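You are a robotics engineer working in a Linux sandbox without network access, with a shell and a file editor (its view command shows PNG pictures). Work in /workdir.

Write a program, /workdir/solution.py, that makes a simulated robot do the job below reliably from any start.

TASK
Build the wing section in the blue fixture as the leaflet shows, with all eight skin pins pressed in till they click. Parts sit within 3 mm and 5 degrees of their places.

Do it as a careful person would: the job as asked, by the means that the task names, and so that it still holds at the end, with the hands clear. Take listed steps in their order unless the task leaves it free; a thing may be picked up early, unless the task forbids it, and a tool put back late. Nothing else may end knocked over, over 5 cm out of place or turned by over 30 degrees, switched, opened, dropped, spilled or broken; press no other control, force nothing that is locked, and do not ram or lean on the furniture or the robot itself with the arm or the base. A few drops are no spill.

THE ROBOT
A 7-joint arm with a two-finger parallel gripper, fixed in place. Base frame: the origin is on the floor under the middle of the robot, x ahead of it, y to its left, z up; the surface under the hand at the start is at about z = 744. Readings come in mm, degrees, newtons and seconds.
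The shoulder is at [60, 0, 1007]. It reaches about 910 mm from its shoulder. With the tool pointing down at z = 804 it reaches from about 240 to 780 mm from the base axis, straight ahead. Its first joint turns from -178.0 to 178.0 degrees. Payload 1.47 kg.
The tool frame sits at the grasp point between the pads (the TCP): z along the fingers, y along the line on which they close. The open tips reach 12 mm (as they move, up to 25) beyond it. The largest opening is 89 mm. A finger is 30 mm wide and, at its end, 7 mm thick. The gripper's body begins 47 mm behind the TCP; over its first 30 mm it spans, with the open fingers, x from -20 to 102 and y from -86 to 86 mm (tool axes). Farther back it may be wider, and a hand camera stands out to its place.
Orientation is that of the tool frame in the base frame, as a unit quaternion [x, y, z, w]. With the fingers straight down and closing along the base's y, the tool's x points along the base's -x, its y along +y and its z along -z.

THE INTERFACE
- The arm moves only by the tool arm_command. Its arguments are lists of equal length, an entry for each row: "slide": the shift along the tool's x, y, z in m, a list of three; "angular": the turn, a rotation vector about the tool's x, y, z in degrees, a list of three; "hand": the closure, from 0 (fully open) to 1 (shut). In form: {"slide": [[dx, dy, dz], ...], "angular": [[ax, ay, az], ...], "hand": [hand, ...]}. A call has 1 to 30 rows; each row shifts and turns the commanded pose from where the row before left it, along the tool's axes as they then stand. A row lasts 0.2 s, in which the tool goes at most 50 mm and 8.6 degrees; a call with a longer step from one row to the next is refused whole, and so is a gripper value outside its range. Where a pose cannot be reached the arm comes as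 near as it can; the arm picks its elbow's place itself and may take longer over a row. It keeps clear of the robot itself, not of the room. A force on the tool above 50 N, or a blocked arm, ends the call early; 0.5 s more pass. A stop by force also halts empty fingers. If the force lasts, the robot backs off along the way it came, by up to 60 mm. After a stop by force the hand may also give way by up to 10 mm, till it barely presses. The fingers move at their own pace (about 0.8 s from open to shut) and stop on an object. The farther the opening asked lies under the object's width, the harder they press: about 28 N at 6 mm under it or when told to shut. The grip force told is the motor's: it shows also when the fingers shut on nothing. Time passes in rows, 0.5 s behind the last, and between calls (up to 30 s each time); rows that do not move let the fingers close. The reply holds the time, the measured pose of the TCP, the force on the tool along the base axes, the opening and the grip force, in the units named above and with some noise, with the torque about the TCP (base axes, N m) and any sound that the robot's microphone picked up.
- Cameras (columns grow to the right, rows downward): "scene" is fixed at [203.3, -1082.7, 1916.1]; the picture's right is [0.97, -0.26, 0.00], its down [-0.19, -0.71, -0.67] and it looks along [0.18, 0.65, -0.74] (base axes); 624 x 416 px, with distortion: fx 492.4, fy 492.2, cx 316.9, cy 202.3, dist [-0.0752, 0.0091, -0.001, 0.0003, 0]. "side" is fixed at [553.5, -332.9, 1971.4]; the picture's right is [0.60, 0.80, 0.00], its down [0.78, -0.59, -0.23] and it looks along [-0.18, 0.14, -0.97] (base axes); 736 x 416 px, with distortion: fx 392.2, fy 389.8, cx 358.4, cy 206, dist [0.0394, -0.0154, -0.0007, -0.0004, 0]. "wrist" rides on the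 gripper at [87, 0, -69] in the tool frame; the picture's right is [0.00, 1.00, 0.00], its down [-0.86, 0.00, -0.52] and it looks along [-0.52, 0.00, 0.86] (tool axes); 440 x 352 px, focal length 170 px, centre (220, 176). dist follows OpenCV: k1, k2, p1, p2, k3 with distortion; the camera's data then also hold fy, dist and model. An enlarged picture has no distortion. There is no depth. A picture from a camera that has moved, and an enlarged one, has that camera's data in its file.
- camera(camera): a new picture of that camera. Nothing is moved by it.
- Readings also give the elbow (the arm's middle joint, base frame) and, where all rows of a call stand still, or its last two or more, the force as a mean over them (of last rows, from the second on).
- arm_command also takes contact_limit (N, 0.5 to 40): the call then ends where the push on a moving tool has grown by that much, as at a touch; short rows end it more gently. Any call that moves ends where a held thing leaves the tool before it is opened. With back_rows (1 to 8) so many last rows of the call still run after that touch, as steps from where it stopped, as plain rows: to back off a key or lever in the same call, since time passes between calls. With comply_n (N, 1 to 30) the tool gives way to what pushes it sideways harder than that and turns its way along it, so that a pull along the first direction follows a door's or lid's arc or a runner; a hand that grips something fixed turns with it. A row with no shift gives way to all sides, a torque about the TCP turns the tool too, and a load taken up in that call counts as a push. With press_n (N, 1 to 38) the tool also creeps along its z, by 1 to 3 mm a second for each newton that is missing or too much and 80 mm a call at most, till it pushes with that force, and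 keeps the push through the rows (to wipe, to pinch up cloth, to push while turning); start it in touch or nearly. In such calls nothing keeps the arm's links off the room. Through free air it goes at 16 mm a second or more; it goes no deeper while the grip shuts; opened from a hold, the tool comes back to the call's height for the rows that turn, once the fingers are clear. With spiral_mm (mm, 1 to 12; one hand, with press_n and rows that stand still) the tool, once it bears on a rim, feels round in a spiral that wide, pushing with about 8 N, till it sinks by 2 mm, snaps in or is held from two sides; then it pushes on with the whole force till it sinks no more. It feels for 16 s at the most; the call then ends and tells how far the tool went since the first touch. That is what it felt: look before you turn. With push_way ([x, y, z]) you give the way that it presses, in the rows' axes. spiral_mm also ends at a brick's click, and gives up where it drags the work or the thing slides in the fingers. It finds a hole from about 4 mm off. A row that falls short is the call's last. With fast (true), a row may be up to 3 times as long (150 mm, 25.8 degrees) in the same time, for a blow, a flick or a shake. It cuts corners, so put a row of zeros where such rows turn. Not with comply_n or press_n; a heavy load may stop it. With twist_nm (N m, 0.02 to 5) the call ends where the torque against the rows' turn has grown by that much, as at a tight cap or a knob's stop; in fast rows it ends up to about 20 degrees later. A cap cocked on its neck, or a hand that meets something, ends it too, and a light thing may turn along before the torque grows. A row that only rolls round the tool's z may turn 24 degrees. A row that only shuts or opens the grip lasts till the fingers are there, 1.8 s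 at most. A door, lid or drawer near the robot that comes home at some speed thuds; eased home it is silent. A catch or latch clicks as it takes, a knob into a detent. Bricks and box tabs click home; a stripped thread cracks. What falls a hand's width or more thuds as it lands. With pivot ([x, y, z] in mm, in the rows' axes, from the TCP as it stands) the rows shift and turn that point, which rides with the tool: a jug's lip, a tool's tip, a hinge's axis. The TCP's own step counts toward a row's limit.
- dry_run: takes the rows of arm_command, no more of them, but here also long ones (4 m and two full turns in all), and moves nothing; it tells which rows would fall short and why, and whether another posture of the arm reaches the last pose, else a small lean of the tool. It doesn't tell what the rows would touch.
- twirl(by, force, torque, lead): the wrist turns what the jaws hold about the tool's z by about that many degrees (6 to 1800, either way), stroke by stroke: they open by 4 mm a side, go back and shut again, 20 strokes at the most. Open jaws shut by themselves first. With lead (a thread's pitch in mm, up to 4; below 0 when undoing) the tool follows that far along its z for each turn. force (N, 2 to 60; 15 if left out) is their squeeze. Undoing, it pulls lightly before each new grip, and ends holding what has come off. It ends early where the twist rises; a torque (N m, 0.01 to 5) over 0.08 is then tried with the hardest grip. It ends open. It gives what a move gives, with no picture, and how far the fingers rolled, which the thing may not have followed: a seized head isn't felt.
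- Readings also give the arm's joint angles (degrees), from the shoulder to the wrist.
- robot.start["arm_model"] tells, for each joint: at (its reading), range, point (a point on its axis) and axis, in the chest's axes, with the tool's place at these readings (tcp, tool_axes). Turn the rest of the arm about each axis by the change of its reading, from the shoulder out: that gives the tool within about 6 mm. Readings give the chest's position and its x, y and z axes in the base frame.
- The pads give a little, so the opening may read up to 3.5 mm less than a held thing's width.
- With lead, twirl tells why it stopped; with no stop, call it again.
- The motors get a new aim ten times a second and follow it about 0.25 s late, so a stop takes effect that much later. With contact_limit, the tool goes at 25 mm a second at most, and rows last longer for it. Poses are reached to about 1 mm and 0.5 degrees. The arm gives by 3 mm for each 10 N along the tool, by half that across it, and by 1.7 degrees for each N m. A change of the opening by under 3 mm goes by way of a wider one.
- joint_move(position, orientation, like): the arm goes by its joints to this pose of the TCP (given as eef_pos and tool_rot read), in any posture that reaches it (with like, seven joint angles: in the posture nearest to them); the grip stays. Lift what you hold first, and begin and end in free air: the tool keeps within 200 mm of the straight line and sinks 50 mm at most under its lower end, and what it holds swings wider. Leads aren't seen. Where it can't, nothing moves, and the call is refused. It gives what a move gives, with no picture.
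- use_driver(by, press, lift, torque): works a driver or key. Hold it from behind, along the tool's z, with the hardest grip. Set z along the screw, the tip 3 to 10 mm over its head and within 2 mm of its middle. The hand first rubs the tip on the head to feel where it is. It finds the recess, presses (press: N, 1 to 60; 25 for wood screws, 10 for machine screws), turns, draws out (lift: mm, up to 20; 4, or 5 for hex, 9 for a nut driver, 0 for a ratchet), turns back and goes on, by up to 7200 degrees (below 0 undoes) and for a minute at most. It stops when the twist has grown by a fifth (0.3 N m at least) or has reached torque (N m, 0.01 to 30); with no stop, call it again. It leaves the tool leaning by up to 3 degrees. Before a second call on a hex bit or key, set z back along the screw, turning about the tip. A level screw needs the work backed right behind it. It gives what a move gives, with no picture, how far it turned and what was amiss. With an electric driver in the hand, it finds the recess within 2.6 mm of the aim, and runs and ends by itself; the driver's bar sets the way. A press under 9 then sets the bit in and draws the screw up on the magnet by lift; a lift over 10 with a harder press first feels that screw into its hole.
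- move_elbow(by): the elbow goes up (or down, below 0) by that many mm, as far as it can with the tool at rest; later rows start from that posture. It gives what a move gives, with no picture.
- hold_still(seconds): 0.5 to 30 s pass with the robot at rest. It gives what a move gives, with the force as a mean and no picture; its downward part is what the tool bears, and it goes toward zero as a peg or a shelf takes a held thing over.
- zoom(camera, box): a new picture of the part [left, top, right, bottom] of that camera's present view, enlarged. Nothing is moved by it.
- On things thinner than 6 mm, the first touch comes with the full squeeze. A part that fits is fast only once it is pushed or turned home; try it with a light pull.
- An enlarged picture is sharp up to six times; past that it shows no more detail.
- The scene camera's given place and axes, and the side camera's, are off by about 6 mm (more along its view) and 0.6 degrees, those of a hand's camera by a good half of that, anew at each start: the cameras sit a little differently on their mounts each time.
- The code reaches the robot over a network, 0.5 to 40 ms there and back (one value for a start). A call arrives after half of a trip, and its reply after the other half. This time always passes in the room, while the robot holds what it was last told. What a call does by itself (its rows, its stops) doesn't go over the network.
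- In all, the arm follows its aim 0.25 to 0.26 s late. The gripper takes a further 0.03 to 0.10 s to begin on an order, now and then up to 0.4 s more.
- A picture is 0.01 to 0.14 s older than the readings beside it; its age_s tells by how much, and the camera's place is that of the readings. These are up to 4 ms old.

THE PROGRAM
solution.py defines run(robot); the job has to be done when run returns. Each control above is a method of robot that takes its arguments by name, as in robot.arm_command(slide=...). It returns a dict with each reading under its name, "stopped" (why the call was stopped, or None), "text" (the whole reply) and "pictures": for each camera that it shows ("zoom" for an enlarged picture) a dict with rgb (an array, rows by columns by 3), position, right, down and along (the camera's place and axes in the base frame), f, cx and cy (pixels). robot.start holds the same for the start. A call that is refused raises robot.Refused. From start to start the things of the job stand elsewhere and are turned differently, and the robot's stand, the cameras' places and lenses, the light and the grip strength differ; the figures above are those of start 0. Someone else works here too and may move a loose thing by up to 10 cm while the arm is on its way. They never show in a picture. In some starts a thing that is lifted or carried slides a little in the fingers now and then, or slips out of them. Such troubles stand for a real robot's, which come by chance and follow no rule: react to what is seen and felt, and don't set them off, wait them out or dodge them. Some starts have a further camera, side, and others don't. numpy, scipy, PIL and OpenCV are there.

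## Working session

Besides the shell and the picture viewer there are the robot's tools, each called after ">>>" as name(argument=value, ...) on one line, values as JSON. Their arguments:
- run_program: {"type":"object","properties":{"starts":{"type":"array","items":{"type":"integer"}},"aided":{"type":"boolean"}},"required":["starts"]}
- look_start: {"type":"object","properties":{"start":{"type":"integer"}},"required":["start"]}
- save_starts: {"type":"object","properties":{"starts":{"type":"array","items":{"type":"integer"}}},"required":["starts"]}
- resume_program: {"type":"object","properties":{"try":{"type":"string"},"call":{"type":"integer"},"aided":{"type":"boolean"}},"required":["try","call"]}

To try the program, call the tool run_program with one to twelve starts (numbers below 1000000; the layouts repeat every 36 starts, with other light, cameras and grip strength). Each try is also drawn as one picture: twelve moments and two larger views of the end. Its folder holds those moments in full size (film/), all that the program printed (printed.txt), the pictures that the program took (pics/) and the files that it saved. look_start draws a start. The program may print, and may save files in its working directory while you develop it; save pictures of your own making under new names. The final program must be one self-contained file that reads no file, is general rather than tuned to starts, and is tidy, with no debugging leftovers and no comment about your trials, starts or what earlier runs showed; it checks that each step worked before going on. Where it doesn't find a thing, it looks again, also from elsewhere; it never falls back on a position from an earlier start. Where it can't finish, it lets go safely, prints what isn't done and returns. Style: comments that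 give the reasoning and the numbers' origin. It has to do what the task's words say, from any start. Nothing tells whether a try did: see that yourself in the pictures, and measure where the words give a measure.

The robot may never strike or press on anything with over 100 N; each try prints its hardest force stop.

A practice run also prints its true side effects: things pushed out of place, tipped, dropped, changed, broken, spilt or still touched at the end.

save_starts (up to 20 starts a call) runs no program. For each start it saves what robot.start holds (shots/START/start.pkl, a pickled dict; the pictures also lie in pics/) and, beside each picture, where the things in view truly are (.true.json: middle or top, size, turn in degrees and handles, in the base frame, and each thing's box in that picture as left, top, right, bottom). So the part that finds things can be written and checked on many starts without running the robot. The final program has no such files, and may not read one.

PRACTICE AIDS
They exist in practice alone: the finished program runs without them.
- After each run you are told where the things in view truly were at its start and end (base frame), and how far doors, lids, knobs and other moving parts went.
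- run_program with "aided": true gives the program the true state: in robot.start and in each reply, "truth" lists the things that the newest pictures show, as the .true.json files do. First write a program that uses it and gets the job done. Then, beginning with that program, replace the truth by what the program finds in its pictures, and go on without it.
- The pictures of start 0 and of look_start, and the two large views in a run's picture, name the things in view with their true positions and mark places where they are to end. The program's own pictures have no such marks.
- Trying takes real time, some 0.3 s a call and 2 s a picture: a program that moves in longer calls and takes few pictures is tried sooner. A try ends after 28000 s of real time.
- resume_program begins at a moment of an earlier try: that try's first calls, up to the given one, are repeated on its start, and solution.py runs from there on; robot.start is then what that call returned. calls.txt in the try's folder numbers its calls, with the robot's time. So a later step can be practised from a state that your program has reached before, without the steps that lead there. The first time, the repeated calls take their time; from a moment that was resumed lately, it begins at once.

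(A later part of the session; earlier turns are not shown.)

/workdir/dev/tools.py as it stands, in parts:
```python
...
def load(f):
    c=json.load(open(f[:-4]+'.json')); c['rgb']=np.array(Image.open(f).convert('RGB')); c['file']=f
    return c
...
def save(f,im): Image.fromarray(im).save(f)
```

```bash
cd /workdir; sed -n '1,42p' runs/009_start4/printed.txt | cut -c1-330; python3 - <<'EOF'
import pickle
from PIL import Image
m=pickle.load(open('runs/009_start4/meta.pkl','rb'))
print([x['tag'] for x in m])
W=Image.new('RGB',(4*440,3*352))
for k,x in enumerate(m[4:16]): W.paste(Image.fromarray(x['pic']['rgb']),((k%4)*440,(k//4)*352))
W.save('pics/a.png')
EOF
```

```text
RIB 0
  at ([213.0, 569.0, 773.0], -45.0)
     grasped 28.4 wing rib [212.0, 568.0, 773.0] rel [ 2.  -0.2 24.8] -45.0 0 gap 6.2 Fz -0.8
     lifted 29.7 wing rib [202.0, 579.0, 777.0] rel [  2.8 -14.6 102.2] -45.0 42 gap 0.0 Fz -0.5
LOST wing rib
   TEXT 31.2 ['taken'] ['taken']
[{'name': 'wing rib', 'centre': [116.0, 665.0, 773.0], 'size': [6.0, 231.0, 50.0], 'yaw': -45.0, 'tilt': 0, 'foot_top_z': [748.0, 798.0]}, {'name': 'wing rib', 'centre': [140.0, 641.0, 773.0], 'size': [6.0, 231.0, 50.0], 'yaw': -45.0, 'tilt': 0, 'foot_top_z': [748.0, 798.0]}, {'name': 'wing rib', 'centre': [165.0, 617.0, 773.0],
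RIB 1
  at ([188.0, 594.0, 773.0], -45.0)
RIB 2
  at ([165.0, 617.0, 773.0], -45.0)
     grasped 44.3 wing rib [165.0, 617.0, 773.0] rel [ 2.5 -0.1 25.6] -45.0 0 gap 6.1 Fz -0.3
     lifted 45.8 wing rib [164.0, 616.0, 854.0] rel [ 2.  -0.5 25.3] -45.0 0 gap 6.1 Fz -1.5
     carried 47.8 wing rib [359.0, 437.0, 854.0] rel [ 2.   0.  25.6] -45.0 0 gap 6.1 Fz -0.6
     hover 49.5 wing rib [359.0, 437.0, 793.0] rel [ 2.1  0.  25.7] -45.0 0 gap 6.1 Fz -1.2
    left [0.6 0.1 0. ] [0.2 0.1 1.7]
     left 53.1 wing rib [359.0, 437.0, 777.0] rel [  3.1  -1.1 102.9] -45.0 0 gap 19.8 Fz -0.7
RIB 3
  at ([140.0, 641.0, 773.0], -45.0)
     grasped 59.9 wing rib [140.0, 641.0, 773.0] rel [ 2.6  0.1 24.7] -45.0 1 gap 5.9 Fz 0.2
     lifted 61.2 wing rib [139.0, 642.0, 855.0] rel [ 3.7  0.  24.8] -45.0 0 gap 5.9 Fz -0.4
     carried 62.7 wing rib [326.0, 471.0, 855.0] rel [ 3.1 -0.3 25.1] -45.0 0 gap 5.9 Fz -1.7
     hover 63.8 wing rib [326.0, 471.0, 793.0] rel [ 3.3 -0.3 24.7] -45.0 0 gap 5.9 Fz -1.3
    left [-0.4  0.1  0. ] [-3.4 -2.6  3. ]
     left 67.8 wing rib [326.0, 471.0, 777.0] rel [  2.8  -0.4 103.7] -45.0 0 gap 19.9 Fz 0.0
RIB 4
  at ([116.0, 665.0, 773.0], -45.0)
     grasped 74.5 wing rib [116.0, 665.0, 773.0] rel [ 2.9  0.2 25.6] -45.0 0 gap 6.1 Fz -0.4
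     lifted 76.0 wing rib [116.0, 666.0, 854.0] rel [ 3.2 -0.  26.2] -45.0 0 gap 6.1 Fz -1.1
     carried 77.5 wing rib [291.0, 504.0, 854.0] rel [ 3.4 -0.  25.6] -45.0 0 gap 6.1 Fz -0.5
     hover 79.2 wing rib [292.0, 505.0, 793.0] rel [ 3.3 -0.5 25.5] -45.0 0 gap 6.1 Fz -1.8
    left [-0.4 -0.1  0. ] [-3.4 -1.4  2.3]
     left 83.6 wing rib [292.0, 504.0, 777.0] rel [  2.1  -0.3 103.2] -45.0 0 gap 20.0 Fz 0.7
stringer {'name': 'stringer', 'centre': [37.0, 685.0, 746.0], 'size': [244.0, 12.0, 12.0], 'yaw': 32.0, 'tilt': 0, 'foot_top_z': [740.0, 752.0]}
  at ([37.0, 685.0, 746.0], 32.0)
     grasped 90.6 stringer [37.0, 685.0, 746.0] rel [-24.5  -0.2  20.5] 32.0 0 gap 11.8 Fz 0.7
   TEXT 92.5 ['stopped in row 5: the held thing left the tool; the commanded pose is now the measured one'] ['stopped in row 5']
     lifted 92.5 stringer [48.0, 675.0, 746.0] rel [-21.2  14.6 144. ] 31.0 90 gap 0.0 Fz -1.3
LOST stringer
   TEXT 94.0 ['taken'] ['taken']
[{'name': 'stringer', 'centre': [-2.0, 748.0, 746.0], 'size': [244.0, 12.0, 12.0], 'yaw': -129.0, 'tilt': 0, 'foot_top_z': [740.0, 752.0]}, {'name': 'stringer', 'centre': [48.0, 675.0, 746.0], 'size': [244.0, 12.0, 12.0], 'yaw': 31.0, 'tilt': 90, 'foot_top_z': [740.0, 752.0]}]
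wing spar {'name': 'wing spar', 'centre': [484.0, 235.0, 758.0], 'size': [244.0, 14.0, 36.0], 'yaw': 38.0, 'tilt': 0, 'foot_top_z': [740.0, 776.0]}
['calib', 'calib', 'calib', 'calib', 'survey', 'survey', 'hover wing rib', 'lost', 'hover wing rib', 'hover wing rib', 'hover wing rib', 'hover wing rib', 'hover stringer', 'lost', 'hover wing spar', 'held wing spar', 'hover skin panel', 'held skin panel', 'hover skin pin', 'held skin pin', 'hover skin pin', 'held skin pin']
```

View /workdir/pics/a.png

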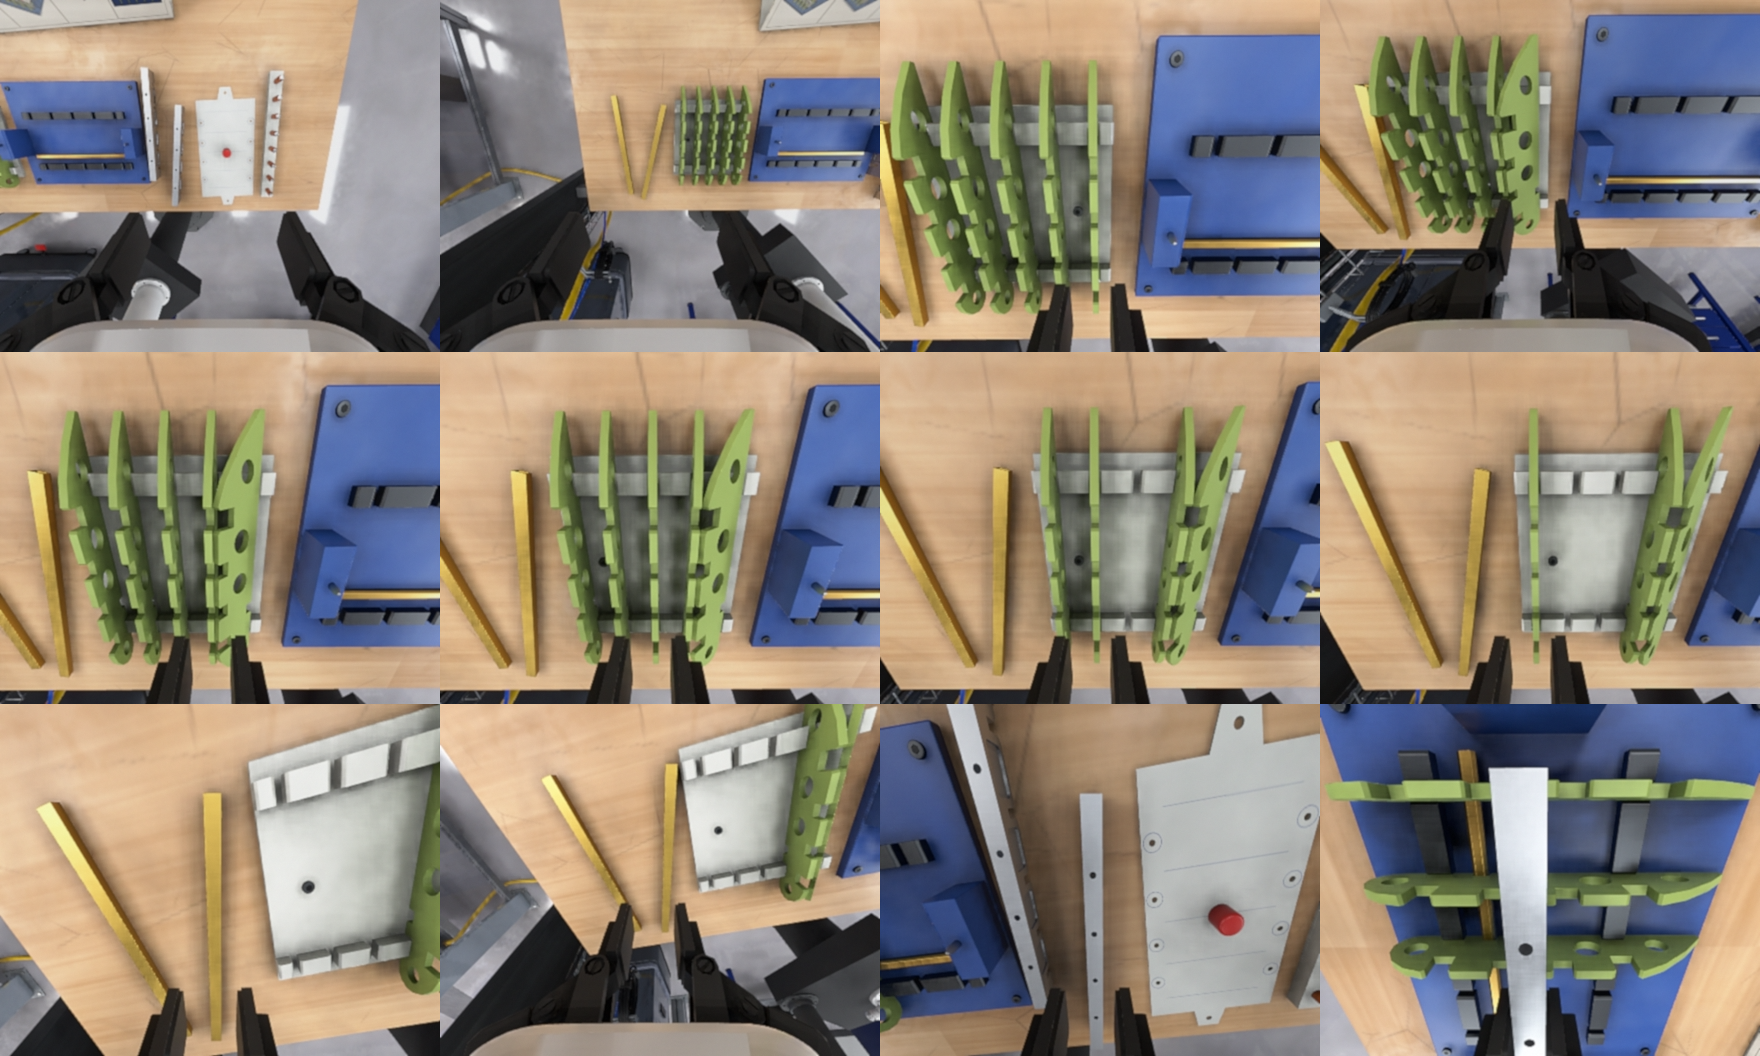

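```bash
cd /workdir; ls; ls dev; ls runs; cat dev/base.py; cat dev/a2.py
```

```text
dev
pics
runs
shots
solution.py
start0
a2.py
aided.py
ba.py
base.py
collect.py
m1.py
m2.py
m3.py
m4.py
sheet.py
tools.py
002_start0
003_start0
004_start0
005_start0
006_start0
007_start0
008_start9
009_start1
009_start13
009_start2
009_start4
009_start7
009_start8
import numpy as np, cv2, pickle
from scipy.spatial.transform import Rotation as Rot
def down(yaw=0., pitch=0., roll=0.):
    # tool pointing down; yaw=0: tool x = -X ; pitch>0 tips the fingers forward (+X)
    R0=np.array([[-1.,0,0],[0,1,0],[0,0,-1]])
    return Rot.from_euler('z',yaw,degrees=True).as_matrix()@Rot.from_euler('y',-pitch,degrees=True).as_matrix()@Rot.from_euler('x',roll,degrees=True).as_matrix()@R0
class Arm:
    def __init__(s,robot):
        s.r=robot; s.hand=0.; s.take(robot.start)
    def take(s,r):
        s.last=r
        if 'eef_pos' in r:
            s.p=np.array(r['eef_pos'],float); s.R=Rot.from_quat(r['tool_rot']).as_matrix()
        return r
    def go(s,p,R=None,step=40.,ang=7.,hand=None,quiet=False,**kw):
        p=np.array(p,float); R=s.R if R is None else R
        if hand is not None: s.hand=hand
        rv=Rot.from_matrix(s.R.T@R).as_rotvec(degrees=True)
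        n=max(1,int(np.ceil(max(np.linalg.norm(p-s.p)/step,np.linalg.norm(rv)/ang))))
        d=(p-s.p)/n; Rc=s.R.copy(); sl=[];an=[]
        for i in range(n):
            sl.append((Rc.T@d/1000).tolist()); an.append((rv/n).tolist())
            Rc=Rc@Rot.from_rotvec(rv/n,degrees=True).as_matrix()
        for i in range(0,n,30):
            r=s.take(s.r.arm_command(slide=sl[i:i+30],angular=an[i:i+30],hand=[s.hand]*len(sl[i:i+30]),**kw))
            if r['stopped']: break
        if not quiet: print('go',p.round(1),'->',s.p,'ang err',Rot.from_matrix(s.R.T@R).as_rotvec(degrees=True).round(2),r['stopped'],r['contact_force'],r['joint angles'],list(r['pictures']))
        return r
def proj(c,P):
    P=np.asarray(P,float)-np.array(c['position']); z=P@np.array(c['along'])
    return np.stack([c['cx']+c['f']*(P@np.array(c['right']))/z, c['cy']+c['f']*(P@np.array(c['down']))/z],-1)
def zoom_at(robot,c,P,k,cam='wrist'):
    u,v=proj(c,P); H,W=c['rgb'].shape[:2]; w=W/k/2; h=H/k/2
    u=np.clip(u,w,W-w); v=np.clip(v,h,H-h)
    return robot.zoom(camera=cam,box=[int(u-w),int(v-h),int(u+w),int(v+h)])['pictures']['zoom']
CAMP=np.array([87.,0,-69]); CAMA=np.array([-0.5175,0,0.8557])
def view_pose(P,dist,yaw,pitch=0,roll=0,up=0.):
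    # tool pose whose camera sees P at distance dist, `up` degrees above the picture's middle
    R=down(yaw,pitch,roll); a=np.radians(31.16-up)
    d=np.array([-np.sin(a),0,np.cos(a)])
    return np.array(P,float)-R@(CAMP+d*dist),R
def view(a,robot,P,dist,yaw,pitch=0,roll=0,up=0.,k=(2,),full=True):
    p,R=view_pose(P,dist,yaw,pitch,roll,up)
    a.go(p,R); 
    robot.hold_still(seconds=0.5)
    c=robot.camera(camera='wrist')['pictures']['wrist']
    for kk in k:
        if np.isscalar(kk): zoom_at(robot,c,P,kk)
        else: zoom_at(robot,c,kk[0],kk[1])
    return c
class Kin:
    def __init__(s,start):
        m=start['arm_model']; C=np.array(start['chest axes'],float).T; o=np.array(start['chest position'],float)
        s.at=np.array(m['at']); s.lim=np.array(m['range']); s.pt=np.array(m['point'])@C.T+o; s.ax=np.array(m['axis'])@C.T
        s.ax/=np.linalg.norm(s.ax,axis=1)[:,None]
        s.p0=C@np.array(m['tcp'])+o; s.R0=Rot.from_matrix(C@np.array(m['tool_axes']).T).as_matrix()
    def fk(s,q):
        Rs=Rot.from_rotvec(s.ax*(q-s.at)[:,None],degrees=True).as_matrix(); R=np.eye(3); t=np.zeros(3); A=[];P=[]
        for i in range(7):
            A.append(R@s.ax[i]); P.append(R@s.pt[i]+t)
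            t=t+R@(s.pt[i]-Rs[i]@s.pt[i]); R=R@Rs[i]
        return R@s.p0+t,R@s.R0,np.array(A),np.array(P)
    def ik(s,p,R):
        az=np.degrees(np.arctan2(p[1]-s.pt[0,1],p[0]-s.pt[0,0])); yaw=np.degrees(np.arctan2(R[1,1],R[0,1]))+90
        q=np.array([az,0,0,80,0,80,(az-yaw+180)%360-180.]); free=[0,1,3,4,5,6]
        for it in range(40):
            pc,Rc,A,P=s.fk(q); e=np.r_[p-pc,200*Rot.from_matrix(R@Rc.T).as_rotvec()]
            if np.abs(e).max()<0.2: break
            J=np.c_[np.cross(A,pc-P),200*A].T[:,free]
            d=np.degrees(np.linalg.solve(J.T@J+100*np.eye(6),J.T@e)); q[free]+=d*min(1,20/np.abs(d).max())
            q[6]=(q[6]+180)%360-180
            q[:6]=np.clip(q[:6],s.lim[:6,0]+2,s.lim[:6,1]-2)
        return q,np.abs(e).max()
def jm(a,p,R):
    if not hasattr(a,'k'): a.k=Kin(a.r.start)
    q,e=a.k.ik(np.array(p,float),R)
    t=a.last['time_s']
    r=a.take(a.r.joint_move(position=[float(x) for x in p],orientation=Rot.from_matrix(R).as_quat().tolist(),like=q.tolist()))
    print('jm',np.round(p,1),a.p,Rot.from_matrix(a.R.T@R).as_rotvec(degrees=True).round(2),q.round(0),round(e,1),r['joint angles'],r['stopped'],round(r['time_s']-t,1))
    return r
def view(a,robot,P,dist,yaw,pitch=0,roll=0,up=0.,k=(2,),full=True):
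    p,R=view_pose(P,dist,yaw,pitch,roll,up)
    jm(a,p,R)
    c=robot.camera(camera='wrist')['pictures']['wrist']
    for kk in k:
        if np.isscalar(kk): zoom_at(robot,c,P,kk)
        else: zoom_at(robot,c,kk[0],kk[1])
    return c
def grip(a,h):
    a.hand=h
    r=a.take(a.r.arm_command(slide=[[0,0,0]],angular=[[0,0,0]],hand=[h]))
    print('grip',h,r['finger_gap'],r['gripper_force'],r['contact_force'],a.p,r['time_s'])
    return r
np.set_printoptions(suppress=True,linewidth=200)
def Rz(a): return Rot.from_euler('z',a,degrees=True).as_matrix()
class A2:
    def __init__(s,robot):
        s.r=robot; s.hand=0.; s.k=Kin(robot.start); s.take(robot.start); s.ap,s.aR=s.p,s.R; s.log=[]
    def take(s,r):
        s.last=r
        s.p=np.array(r['eef_pos'],float); s.R=Rot.from_quat(r['tool_rot']).as_matrix(); s.F=np.array(r['contact_force']); s.gap=r['finger_gap']
        ex=[l for l in r['text'].split('\n') if l.split(':')[0] not in ('time_s','eef_pos','tool_rot','contact_force','wrist_torque','finger_gap','gripper_force','joint angles','elbow','chest position','chest axes',"joints allow a turn about the tool's z of",'mean force','stops so far') and 'as much as was asked' not in l]
        if ex: print('   TEXT',r['time_s'],ex,[k for k in r if k not in ('time_s','eef_pos','tool_rot','contact_force','wrist_torque','finger_gap','gripper_force','joint angles','elbow','chest position','chest axes',"joints allow a turn about the tool's z of",'text','pictures','truth','stopped')])
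        return r
    def go(s,p,R=None,step=40.,ang=7.,**kw):
        p=np.array(p,float); R=s.aR if R is None else R
        rv=Rot.from_matrix(s.aR.T@R).as_rotvec(degrees=True)
        n=max(1,int(np.ceil(max(np.linalg.norm(p-s.ap)/step,np.linalg.norm(rv)/ang))))
        d=(p-s.ap)/n; Rc=s.aR.copy(); sl=[];an=[]
        for i in range(n):
            sl.append((Rc.T@d/1000).tolist()); an.append((rv/n).tolist())
            Rc=Rc@Rot.from_rotvec(rv/n,degrees=True).as_matrix()
        for i in range(0,n,30):
            r=s.take(s.r.arm_command(slide=sl[i:i+30],angular=an[i:i+30],hand=[s.hand]*len(sl[i:i+30]),**kw))
            if r['stopped']: break
        s.ap,s.aR=(s.p,s.R) if r['stopped'] or 'press_n' in kw else (p,R)
        return r
    def settle(s,p,R,tol=0.45,n=4):
        for i in range(n):
            e=p-s.p; w=Rot.from_matrix(R@s.R.T).as_rotvec(degrees=True)
            if np.linalg.norm(e[:2])<tol and abs(e[2])<1 and np.abs(w).max()<0.3: break
            s.go(s.ap+0.7*e,Rot.from_rotvec(0.7*w,degrees=True).as_matrix()@s.aR)
    def jm(s,p,R):
        q,e=s.k.ik(np.array(p,float),R)
        r=s.take(s.r.joint_move(position=[float(x) for x in p],orientation=Rot.from_matrix(R).as_quat().tolist(),like=q.tolist()))
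        s.ap,s.aR=(s.p,s.R) if r['stopped'] else (np.array(p,float),R)
    def grip(s,g):
        s.hand=1-g/88.7
        s.take(s.r.arm_command(slide=[[0,0,0]],angular=[[0,0,0]],hand=[s.hand]))
    def st(s,tag): print(tag,s.last['time_s'],s.p,'F',s.F,'T',s.last['wrist_torque'],'gap',s.gap,s.last['gripper_force'])
```

```bash
cd /workdir; cat dev/tools.py; cat dev/aided.py; cat dev/collect.py; cat dev/sheet.py
```

```text
import numpy as np, cv2, json, glob
from PIL import Image
from scipy.spatial.transform import Rotation as Rot
from scipy.optimize import least_squares
def load(f):
    c=json.load(open(f[:-4]+'.json')); c['rgb']=np.array(Image.open(f).convert('RGB')); c['file']=f
    return c
def camRt(c,X=None):
    R=np.array([c['right'],c['down'],c['along']],float).T
    U,_,V=np.linalg.svd(R); R=U@V; p=np.array(c['position'],float)
    if X is not None:
        p=p+R@X[:3]; R=R@Rot.from_rotvec(X[3:6],degrees=True).as_matrix()
    return R,p
def proj(c,P,X=None):
    R,p=camRt(c,X); Q=(np.asarray(P,float)-p)@R; s=1+(X[6] if X is not None and len(X)>6 else 0)
    return np.stack([c['cx']+s*c['f']*Q[...,0]/Q[...,2],c['cy']+s*c['f']*Q[...,1]/Q[...,2]],-1)
def rays(c,uv,X=None):
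    R,p=camRt(c,X); uv=np.asarray(uv,float); s=1+(X[6] if X is not None and len(X)>6 else 0)
    d=np.stack([(uv[...,0]-c['cx'])/c['f']/s,(uv[...,1]-c['cy'])/c['f']/s,np.ones(uv.shape[:-1])],-1)@R.T
    return p,d/np.linalg.norm(d,axis=-1,keepdims=True)
def ortho(c,O,U,V,ur,vr,s,X=None,grid=10,off=0.5):
    u=np.arange(ur[0],ur[1],1/s); v=np.arange(vr[0],vr[1],1/s)
    P=np.array(O,float)+u[None,:,None]*np.array(U,float)+v[:,None,None]*np.array(V,float)
    uv=(proj(c,P,X)-off).astype(np.float32)
    im=cv2.remap(c['rgb'],uv[...,0],uv[...,1],cv2.INTER_CUBIC)
    if grid:
        ov=im.copy()
        for a in np.arange(np.ceil(ur[0]/grid)*grid,ur[1],grid):
            x=int(round((a-ur[0])*s)); cv2.line(ov,(x,0),(x,len(v)),(255,0,255),1); cv2.putText(im,'%d'%a,(x+1,10),0,0.33,(255,255,0),1)
        for a in np.arange(np.ceil(vr[0]/grid)*grid,vr[1],grid):
            y=int(round((a-vr[0])*s)); cv2.line(ov,(0,y),(len(u),y),(255,0,255),1); cv2.putText(im,'%d'%a,(1,y-1),0,0.33,(255,255,0),1)
        im=cv2.addWeighted(im,0.75,ov,0.25,0)
    return im
def save(f,im): Image.fromarray(im).save(f)
def Rz(a): return Rot.from_euler('z',a,degrees=True).as_matrix()
class A2:
    def __init__(s,robot):
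        s.r=robot; s.hand=0.; s.k=Kin(robot.start); s.take(robot.start); s.ap,s.aR=s.p,s.R; s.log=[]
    def take(s,r):
        s.last=r
        s.p=np.array(r['eef_pos'],float); s.R=Rot.from_quat(r['tool_rot']).as_matrix(); s.F=np.array(r['contact_force']); s.gap=r['finger_gap']
        ex=[l for l in r['text'].split('\n') if l.split(':')[0] not in ('time_s','eef_pos','tool_rot','contact_force','wrist_torque','finger_gap','gripper_force','joint angles','elbow','chest position','chest axes',"joints allow a turn about the tool's z of")]
        if ex: print('   TEXT',r['time_s'],ex,[k for k in r if k not in ('time_s','eef_pos','tool_rot','contact_force','wrist_torque','finger_gap','gripper_force','joint angles','elbow','chest position','chest axes',"joints allow a turn about the tool's z of",'text','pictures','truth','stopped')])
        return r
    def go(s,p,R=None,step=40.,ang=7.,**kw):
        p=np.array(p,float); R=s.aR if R is None else R
        rv=Rot.from_matrix(s.aR.T@R).as_rotvec(degrees=True)
        n=max(1,int(np.ceil(max(np.linalg.norm(p-s.ap)/step,np.linalg.norm(rv)/ang))))
        d=(p-s.ap)/n; Rc=s.aR.copy(); sl=[];an=[]
        for i in range(n):
            sl.append((Rc.T@d/1000).tolist()); an.append((rv/n).tolist())
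            Rc=Rc@Rot.from_rotvec(rv/n,degrees=True).as_matrix()
        for i in range(0,n,30):
            r=s.take(s.r.arm_command(slide=sl[i:i+30],angular=an[i:i+30],hand=[s.hand]*len(sl[i:i+30]),**kw))
            if r['stopped']: break
        s.ap,s.aR=(s.p,s.R) if r['stopped'] or 'press_n' in kw else (p,R)
        return r
    def settle(s,p,R,tol=0.45,n=4):
        for i in range(n):
            e=p-s.p; w=Rot.from_matrix(R@s.R.T).as_rotvec(degrees=True)
            if np.linalg.norm(e[:2])<tol and abs(e[2])<1 and np.abs(w).max()<0.3: break
            s.go(s.ap+0.7*e,Rot.from_rotvec(0.7*w,degrees=True).as_matrix()@s.aR)
    def jm(s,p,R):
        q,e=s.k.ik(np.array(p,float),R)
        r=s.take(s.r.joint_move(position=[float(x) for x in p],orientation=Rot.from_matrix(R).as_quat().tolist(),like=q.tolist()))
        s.ap,s.aR=(s.p,s.R) if r['stopped'] else (np.array(p,float),R)
    def grip(s,g):
        s.hand=1-g/88.7
        s.take(s.r.arm_command(slide=[[0,0,0]],angular=[[0,0,0]],hand=[s.hand]))
    def st(s,tag): print(tag,s.last['time_s'],s.p,'F',s.F,'T',s.last['wrist_torque'],'gap',s.gap,s.last['gripper_force'])
def run(robot):
    a=A2(robot)
    def truth(name): 
        return [t for t in robot.camera(camera='scene')['truth'] if t['name']==name]
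    def show(name,tag):
        T=[t for t in a.last['truth'] if t['name']==name]
        if T:
            t=min(T,key=lambda t:np.linalg.norm(t['centre']-a.p)); print('    ',tag,name,t['centre'],'rel',(t['centre']-a.p).round(1),t['yaw'],t['tilt'],'gap',a.gap)
    T=robot.start['truth']; ribs=[t for t in T if t['name']=='wing rib']
    yaw=ribs[0]['yaw']+90; RF=Rz(yaw); rc=np.mean([t['centre'] for t in ribs],0)
    W=rc+RF@[-0.5,-265.5,0]; W[2]=752
    def pick(name,P,R,g,zc):
        a.grip(g); a.jm([P[0],P[1],zc],R); a.go(P+[0,0,35]); a.settle(P+[0,0,35],R); a.go(a.ap-[0,0,35],step=10,contact_limit=8); a.st('down'); p=a.p.copy(); a.grip(0); a.st('grasp'); show(name,'grasped')
        a.go([a.ap[0],a.ap[1],zc],step=25); show(name,'lifted'); return p-P
    def place(name,P,R,zc,h,g,f=15):
        a.jm([P[0],P[1],zc],R); show(name,'carried'); a.go(P+[0,0,h]); a.settle(P+[0,0,h],R); a.st('hover'); show(name,'hover')
        a.go(a.ap-[0,0,h+5],step=5,contact_limit=f); a.st('in'); print('    left',(a.p-P).round(1)); show(name,'in')
        if name=='skin pin':
            for k in range(4):
                a.go(a.ap-[0,0,2],step=1); a.st('push'); 
                if a.F[2]>38: break
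            show(name,'pushed')
        a.grip(g); a.go([a.ap[0],a.ap[1],zc],step=25); show(name,'left')
    Rd=down(180+yaw)
    for i,t in enumerate(sorted(ribs,key=lambda t:(RF.T@t['centre'])[1])):
        print('RIB',i)
        P=np.array(t['centre'])+RF@[-3,0,0]; P[2]=798
        e=pick('wing rib',P,Rd,20,880)
        place('wing rib',W+RF@[8.1+(RF.T@e)[0],-96+48*i,50+e[2]],Rd,880,16,20)
    for name,g,zg,zp,xs,h in (('wing spar',28,778,52,(-60,60),40),('stringer',26,767,65,(-20,20),16)):
        for x in xs:
            t=[t for t in truth(name) if t['centre'][2]<770][0]
            print(name,t)
            y=(t['yaw']-yaw+90)%180-90+yaw
            u=Rz(y)@[1,0,0]; P=np.array(t['centre'])-24*u; P[2]=zg
            e=pick(name,P,down(180+y),g,890)
            place(name,W+RF@[x,-24+e@u,zp+e[2]],down(270+yaw),890,h,g)
    t=truth('skin panel')[0]; y=(t['yaw']-yaw+90)%180-90+yaw; u=Rz(y)@[1,0,0]
    P=np.array(t['centre']); P[2]=772
    e=pick('skin panel',P,down(180+y),45,880)
    place('skin panel',W+RF@[0,e@u,82+e[2]],down(270+yaw),880,18,45)
    pins=[t for t in T if t['name']=='skin pin']; p0=min([t['centre'] for t in pins],key=lambda c:(RF.T@c)[0])
    for i in range(8):
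        print('PIN',i)
        P=np.array(p0)+RF@[36*i,0,0]; P[2]=790
        e=pick('skin pin',P,Rd,26,915)
        place('skin pin',W+RF@[(-60,60)[i//4]+(RF.T@e)[0],-72+48*(i%4),52+32+e[2]],Rd,915,16,26,f=12)
    a.jm(W+[0,0,250],Rd); robot.camera(camera='wrist')
import json
def run(robot):
    a=A2(robot); meta=[]
    def shot(tag,box=None):
        r=robot.zoom(camera='wrist',box=box) if box else robot.camera(camera='wrist')
        c=r['pictures']['zoom' if box else 'wrist']
        meta.append(dict(tag=tag,pic=c,truth=r.get('truth'),p=a.p,R=a.R,gap=a.gap))
        pickle.dump(meta,open('meta.pkl','wb'))
    def near(name,P=None):
        T=[t for t in a.last['truth'] if t['name']==name]
        return min(T,key=lambda t:np.linalg.norm(t['centre']-(a.p if P is None else P))) if T else None
    def show(name,tag):
        t=near(name)
        if t: print('    ',tag,a.last['time_s'],name,t['centre'],'rel',(a.R.T@(t['centre']-a.p)).round(1),t['yaw'],t['tilt'],'gap',a.gap,'Fz',a.F[2])
    T=robot.start['truth']; ribs=[t for t in T if t['name']=='wing rib']
    yaw=ribs[0]['yaw']+90; RF=Rz(yaw); rc=np.mean([t['centre'] for t in ribs],0)
    W=rc+RF@[-1.0,-265.5,0]; W[2]=752
    a.go(a.ap+[0,0,20])
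    for y,p in ((180,-13),(90,-13),(270,-13),(180,15)):
        p,R=view_pose(W+RF@[10,0,0],290,y+yaw,p,0,16); a.jm(p,R); shot('calib',[73,0,367,235])
    for y in (-330,390):
        p,R=view_pose(W+RF@[40,y,0],420,180+yaw,-13,0,18); a.jm(p,R); shot('survey')
    def pick(name,P,R,g,zc):
        a.grip(g); a.jm([P[0],P[1],P[2]+110],R); shot('hover '+name,[66,0,374,246])
        t=near(name,P); print('  at',t and (t['centre'],t['yaw']))
        a.go(P+[0,0,40]); 
        r=a.go(P,step=10,contact_limit=8); p=a.p.copy()
        if r['stopped']: a.go([a.ap[0],a.ap[1],zc]); return None
        a.grip(0); show(name,'grasped')
        a.go([a.ap[0],a.ap[1],zc],step=25); show(name,'lifted'); return p-P
    def lost(name):
        if a.gap<2:
            print('LOST',name); a.take(robot.hold_still(seconds=1)); a.take(robot.camera(camera='scene')|{k:a.last[k] for k in ('eef_pos','tool_rot','contact_force','finger_gap','time_s')})
            print([t for t in a.last['truth'] if t['name']==name]); a.grip(30); shot('lost'); return True
    def place(name,P,R,zc,h,g,f=15,box=[66,0,374,246],pic=True):
        if lost(name): return
        a.jm([P[0],P[1],zc],R); show(name,'carried')
        if lost(name): return
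        a.go(P+[0,0,h]); show(name,'hover')
        if pic: shot('held '+name,box)
        if lost(name): return
        a.go(a.ap-[0,0,h+2],step=5,contact_limit=f); print('    left',(RF.T@(a.p-P)).round(1),a.F)
        a.grip(g); a.go([a.ap[0],a.ap[1],zc],step=25); show(name,'left')
    Rd=down(180+yaw)
    for i,t in enumerate(sorted(ribs,key=lambda t:(RF.T@t['centre'])[1])):
        print('RIB',i)
        P=np.array(t['centre'])+RF@[-3,0,0]; P[2]=798
        e=pick('wing rib',P,Rd,20,880)
        if e is not None: place('wing rib',W+RF@[8.1+(RF.T@e)[0],-96+48*i,50+e[2]],Rd,880,16,20,pic=i<2)
    for name,g,zg in (('stringer',26,767),('wing spar',24,780),('skin panel',45,772)):
        ts=[t for t in T if t['name']==name and np.hypot(t['centre'][0]-60,t['centre'][1])<690]
        if not ts: continue
        t=max(ts,key=lambda t:abs((RF.T@(t['centre']-W))[1])); print(name,t)
        y=(t['yaw']-yaw+90)%180-90+yaw
        u=Rz(y)@[1,0,0]; P=np.array(t['centre'])+(24*u if g<40 else 0); P[2]=zg
        e=pick(name,P,down(180+y),g,890)
        if e is None or lost(name): continue
        a.jm(W+[0,0,140],down(270+yaw)); show(name,'there'); a.go(W+[0,0,105]); shot('held '+name,[66,0,374,246]); a.go(W+[0,0,140])
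        place(name,P+e,down(180+y),890,10,g,pic=False)
    pins=[t for t in T if t['name']=='skin pin']; p0=min([t['centre'] for t in pins],key=lambda c:(RF.T@c)[0])
    for i in range(2):
        P=np.array(p0)+RF@[36*i,0,0]; P[2]=790
        e=pick('skin pin',P,Rd,26,900)
        if e is None or lost('skin pin'): continue
        a.jm(W+[0,0,150],Rd); show('skin pin','there'); shot('held skin pin',[165,150,275,238])
        place('skin pin',P+e,Rd,900,16,26,f=8,pic=False)
import sys,glob
from PIL import Image, ImageDraw
out=sys.argv[1]; cols=int(sys.argv[2]); sc=float(sys.argv[3]); fs=sys.argv[4:]
ims=[Image.open(f).convert('RGB') for f in fs]
w=int(max(i.width for i in ims)*sc); h=int(max(i.height for i in ims)*sc)
W=Image.new('RGB',(cols*w,((len(ims)+cols-1)//cols)*h))
for k,(f,im) in enumerate(zip(fs,ims)):
    im=im.resize((int(im.width*sc),int(im.height*sc)),Image.LANCZOS); ImageDraw.Draw(im).text((3,3),'/'.join(f.split('/')[-3::2]),fill=(255,0,255))
    W.paste(im,((k%cols)*w,(k//cols)*h))
W.save(out)
```

View /workdir/start0/pics/000_scene.png

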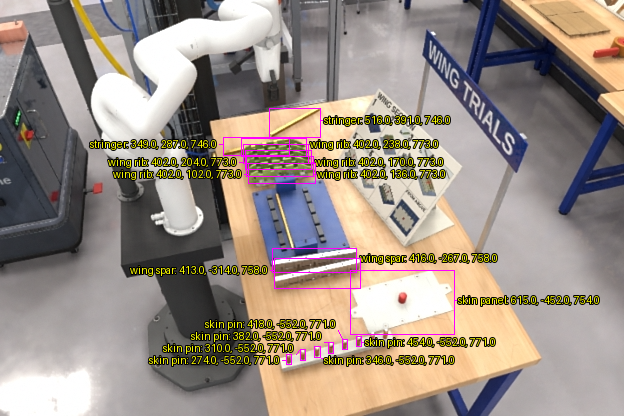

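```bash
cd /workdir; ls runs/009_start1 runs/009_start1/pics | head -80; python3 dev/sheet.py pics/s1.png 4 0.9 $(ls runs/009_start1/pics/*.png | head -16)
```

```text
runs/009_start1:
calls.txt
film
film.png
meta.pkl
pics
printed.txt
solution.py

runs/009_start1/pics:
000_scene.json
000_scene.png
000_side.json
000_side.png
000_wrist.json
000_wrist.png
003_zoom.json
003_zoom.png
006_zoom.json
006_zoom.png
009_zoom.json
009_zoom.png
011_zoom.json
011_zoom.png
014_wrist.json
014_wrist.png
016_wrist.json
016_wrist.png
020_zoom.json
020_zoom.png
028_zoom.json
028_zoom.png
035_zoom.json
035_zoom.png
044_zoom.json
044_zoom.png
051_zoom.json
051_zoom.png
066_zoom.json
066_zoom.png
080_zoom.json
080_zoom.png
095_zoom.json
095_zoom.png
103_zoom.json
103_zoom.png
114_zoom.json
114_zoom.png
122_zoom.json
122_zoom.png
132_zoom.json
132_zoom.png
140_zoom.json
140_zoom.png
151_zoom.json
151_zoom.png
157_zoom.json
157_zoom.png
166_zoom.json
166_zoom.png
173_zoom.json
173_zoom.png
```

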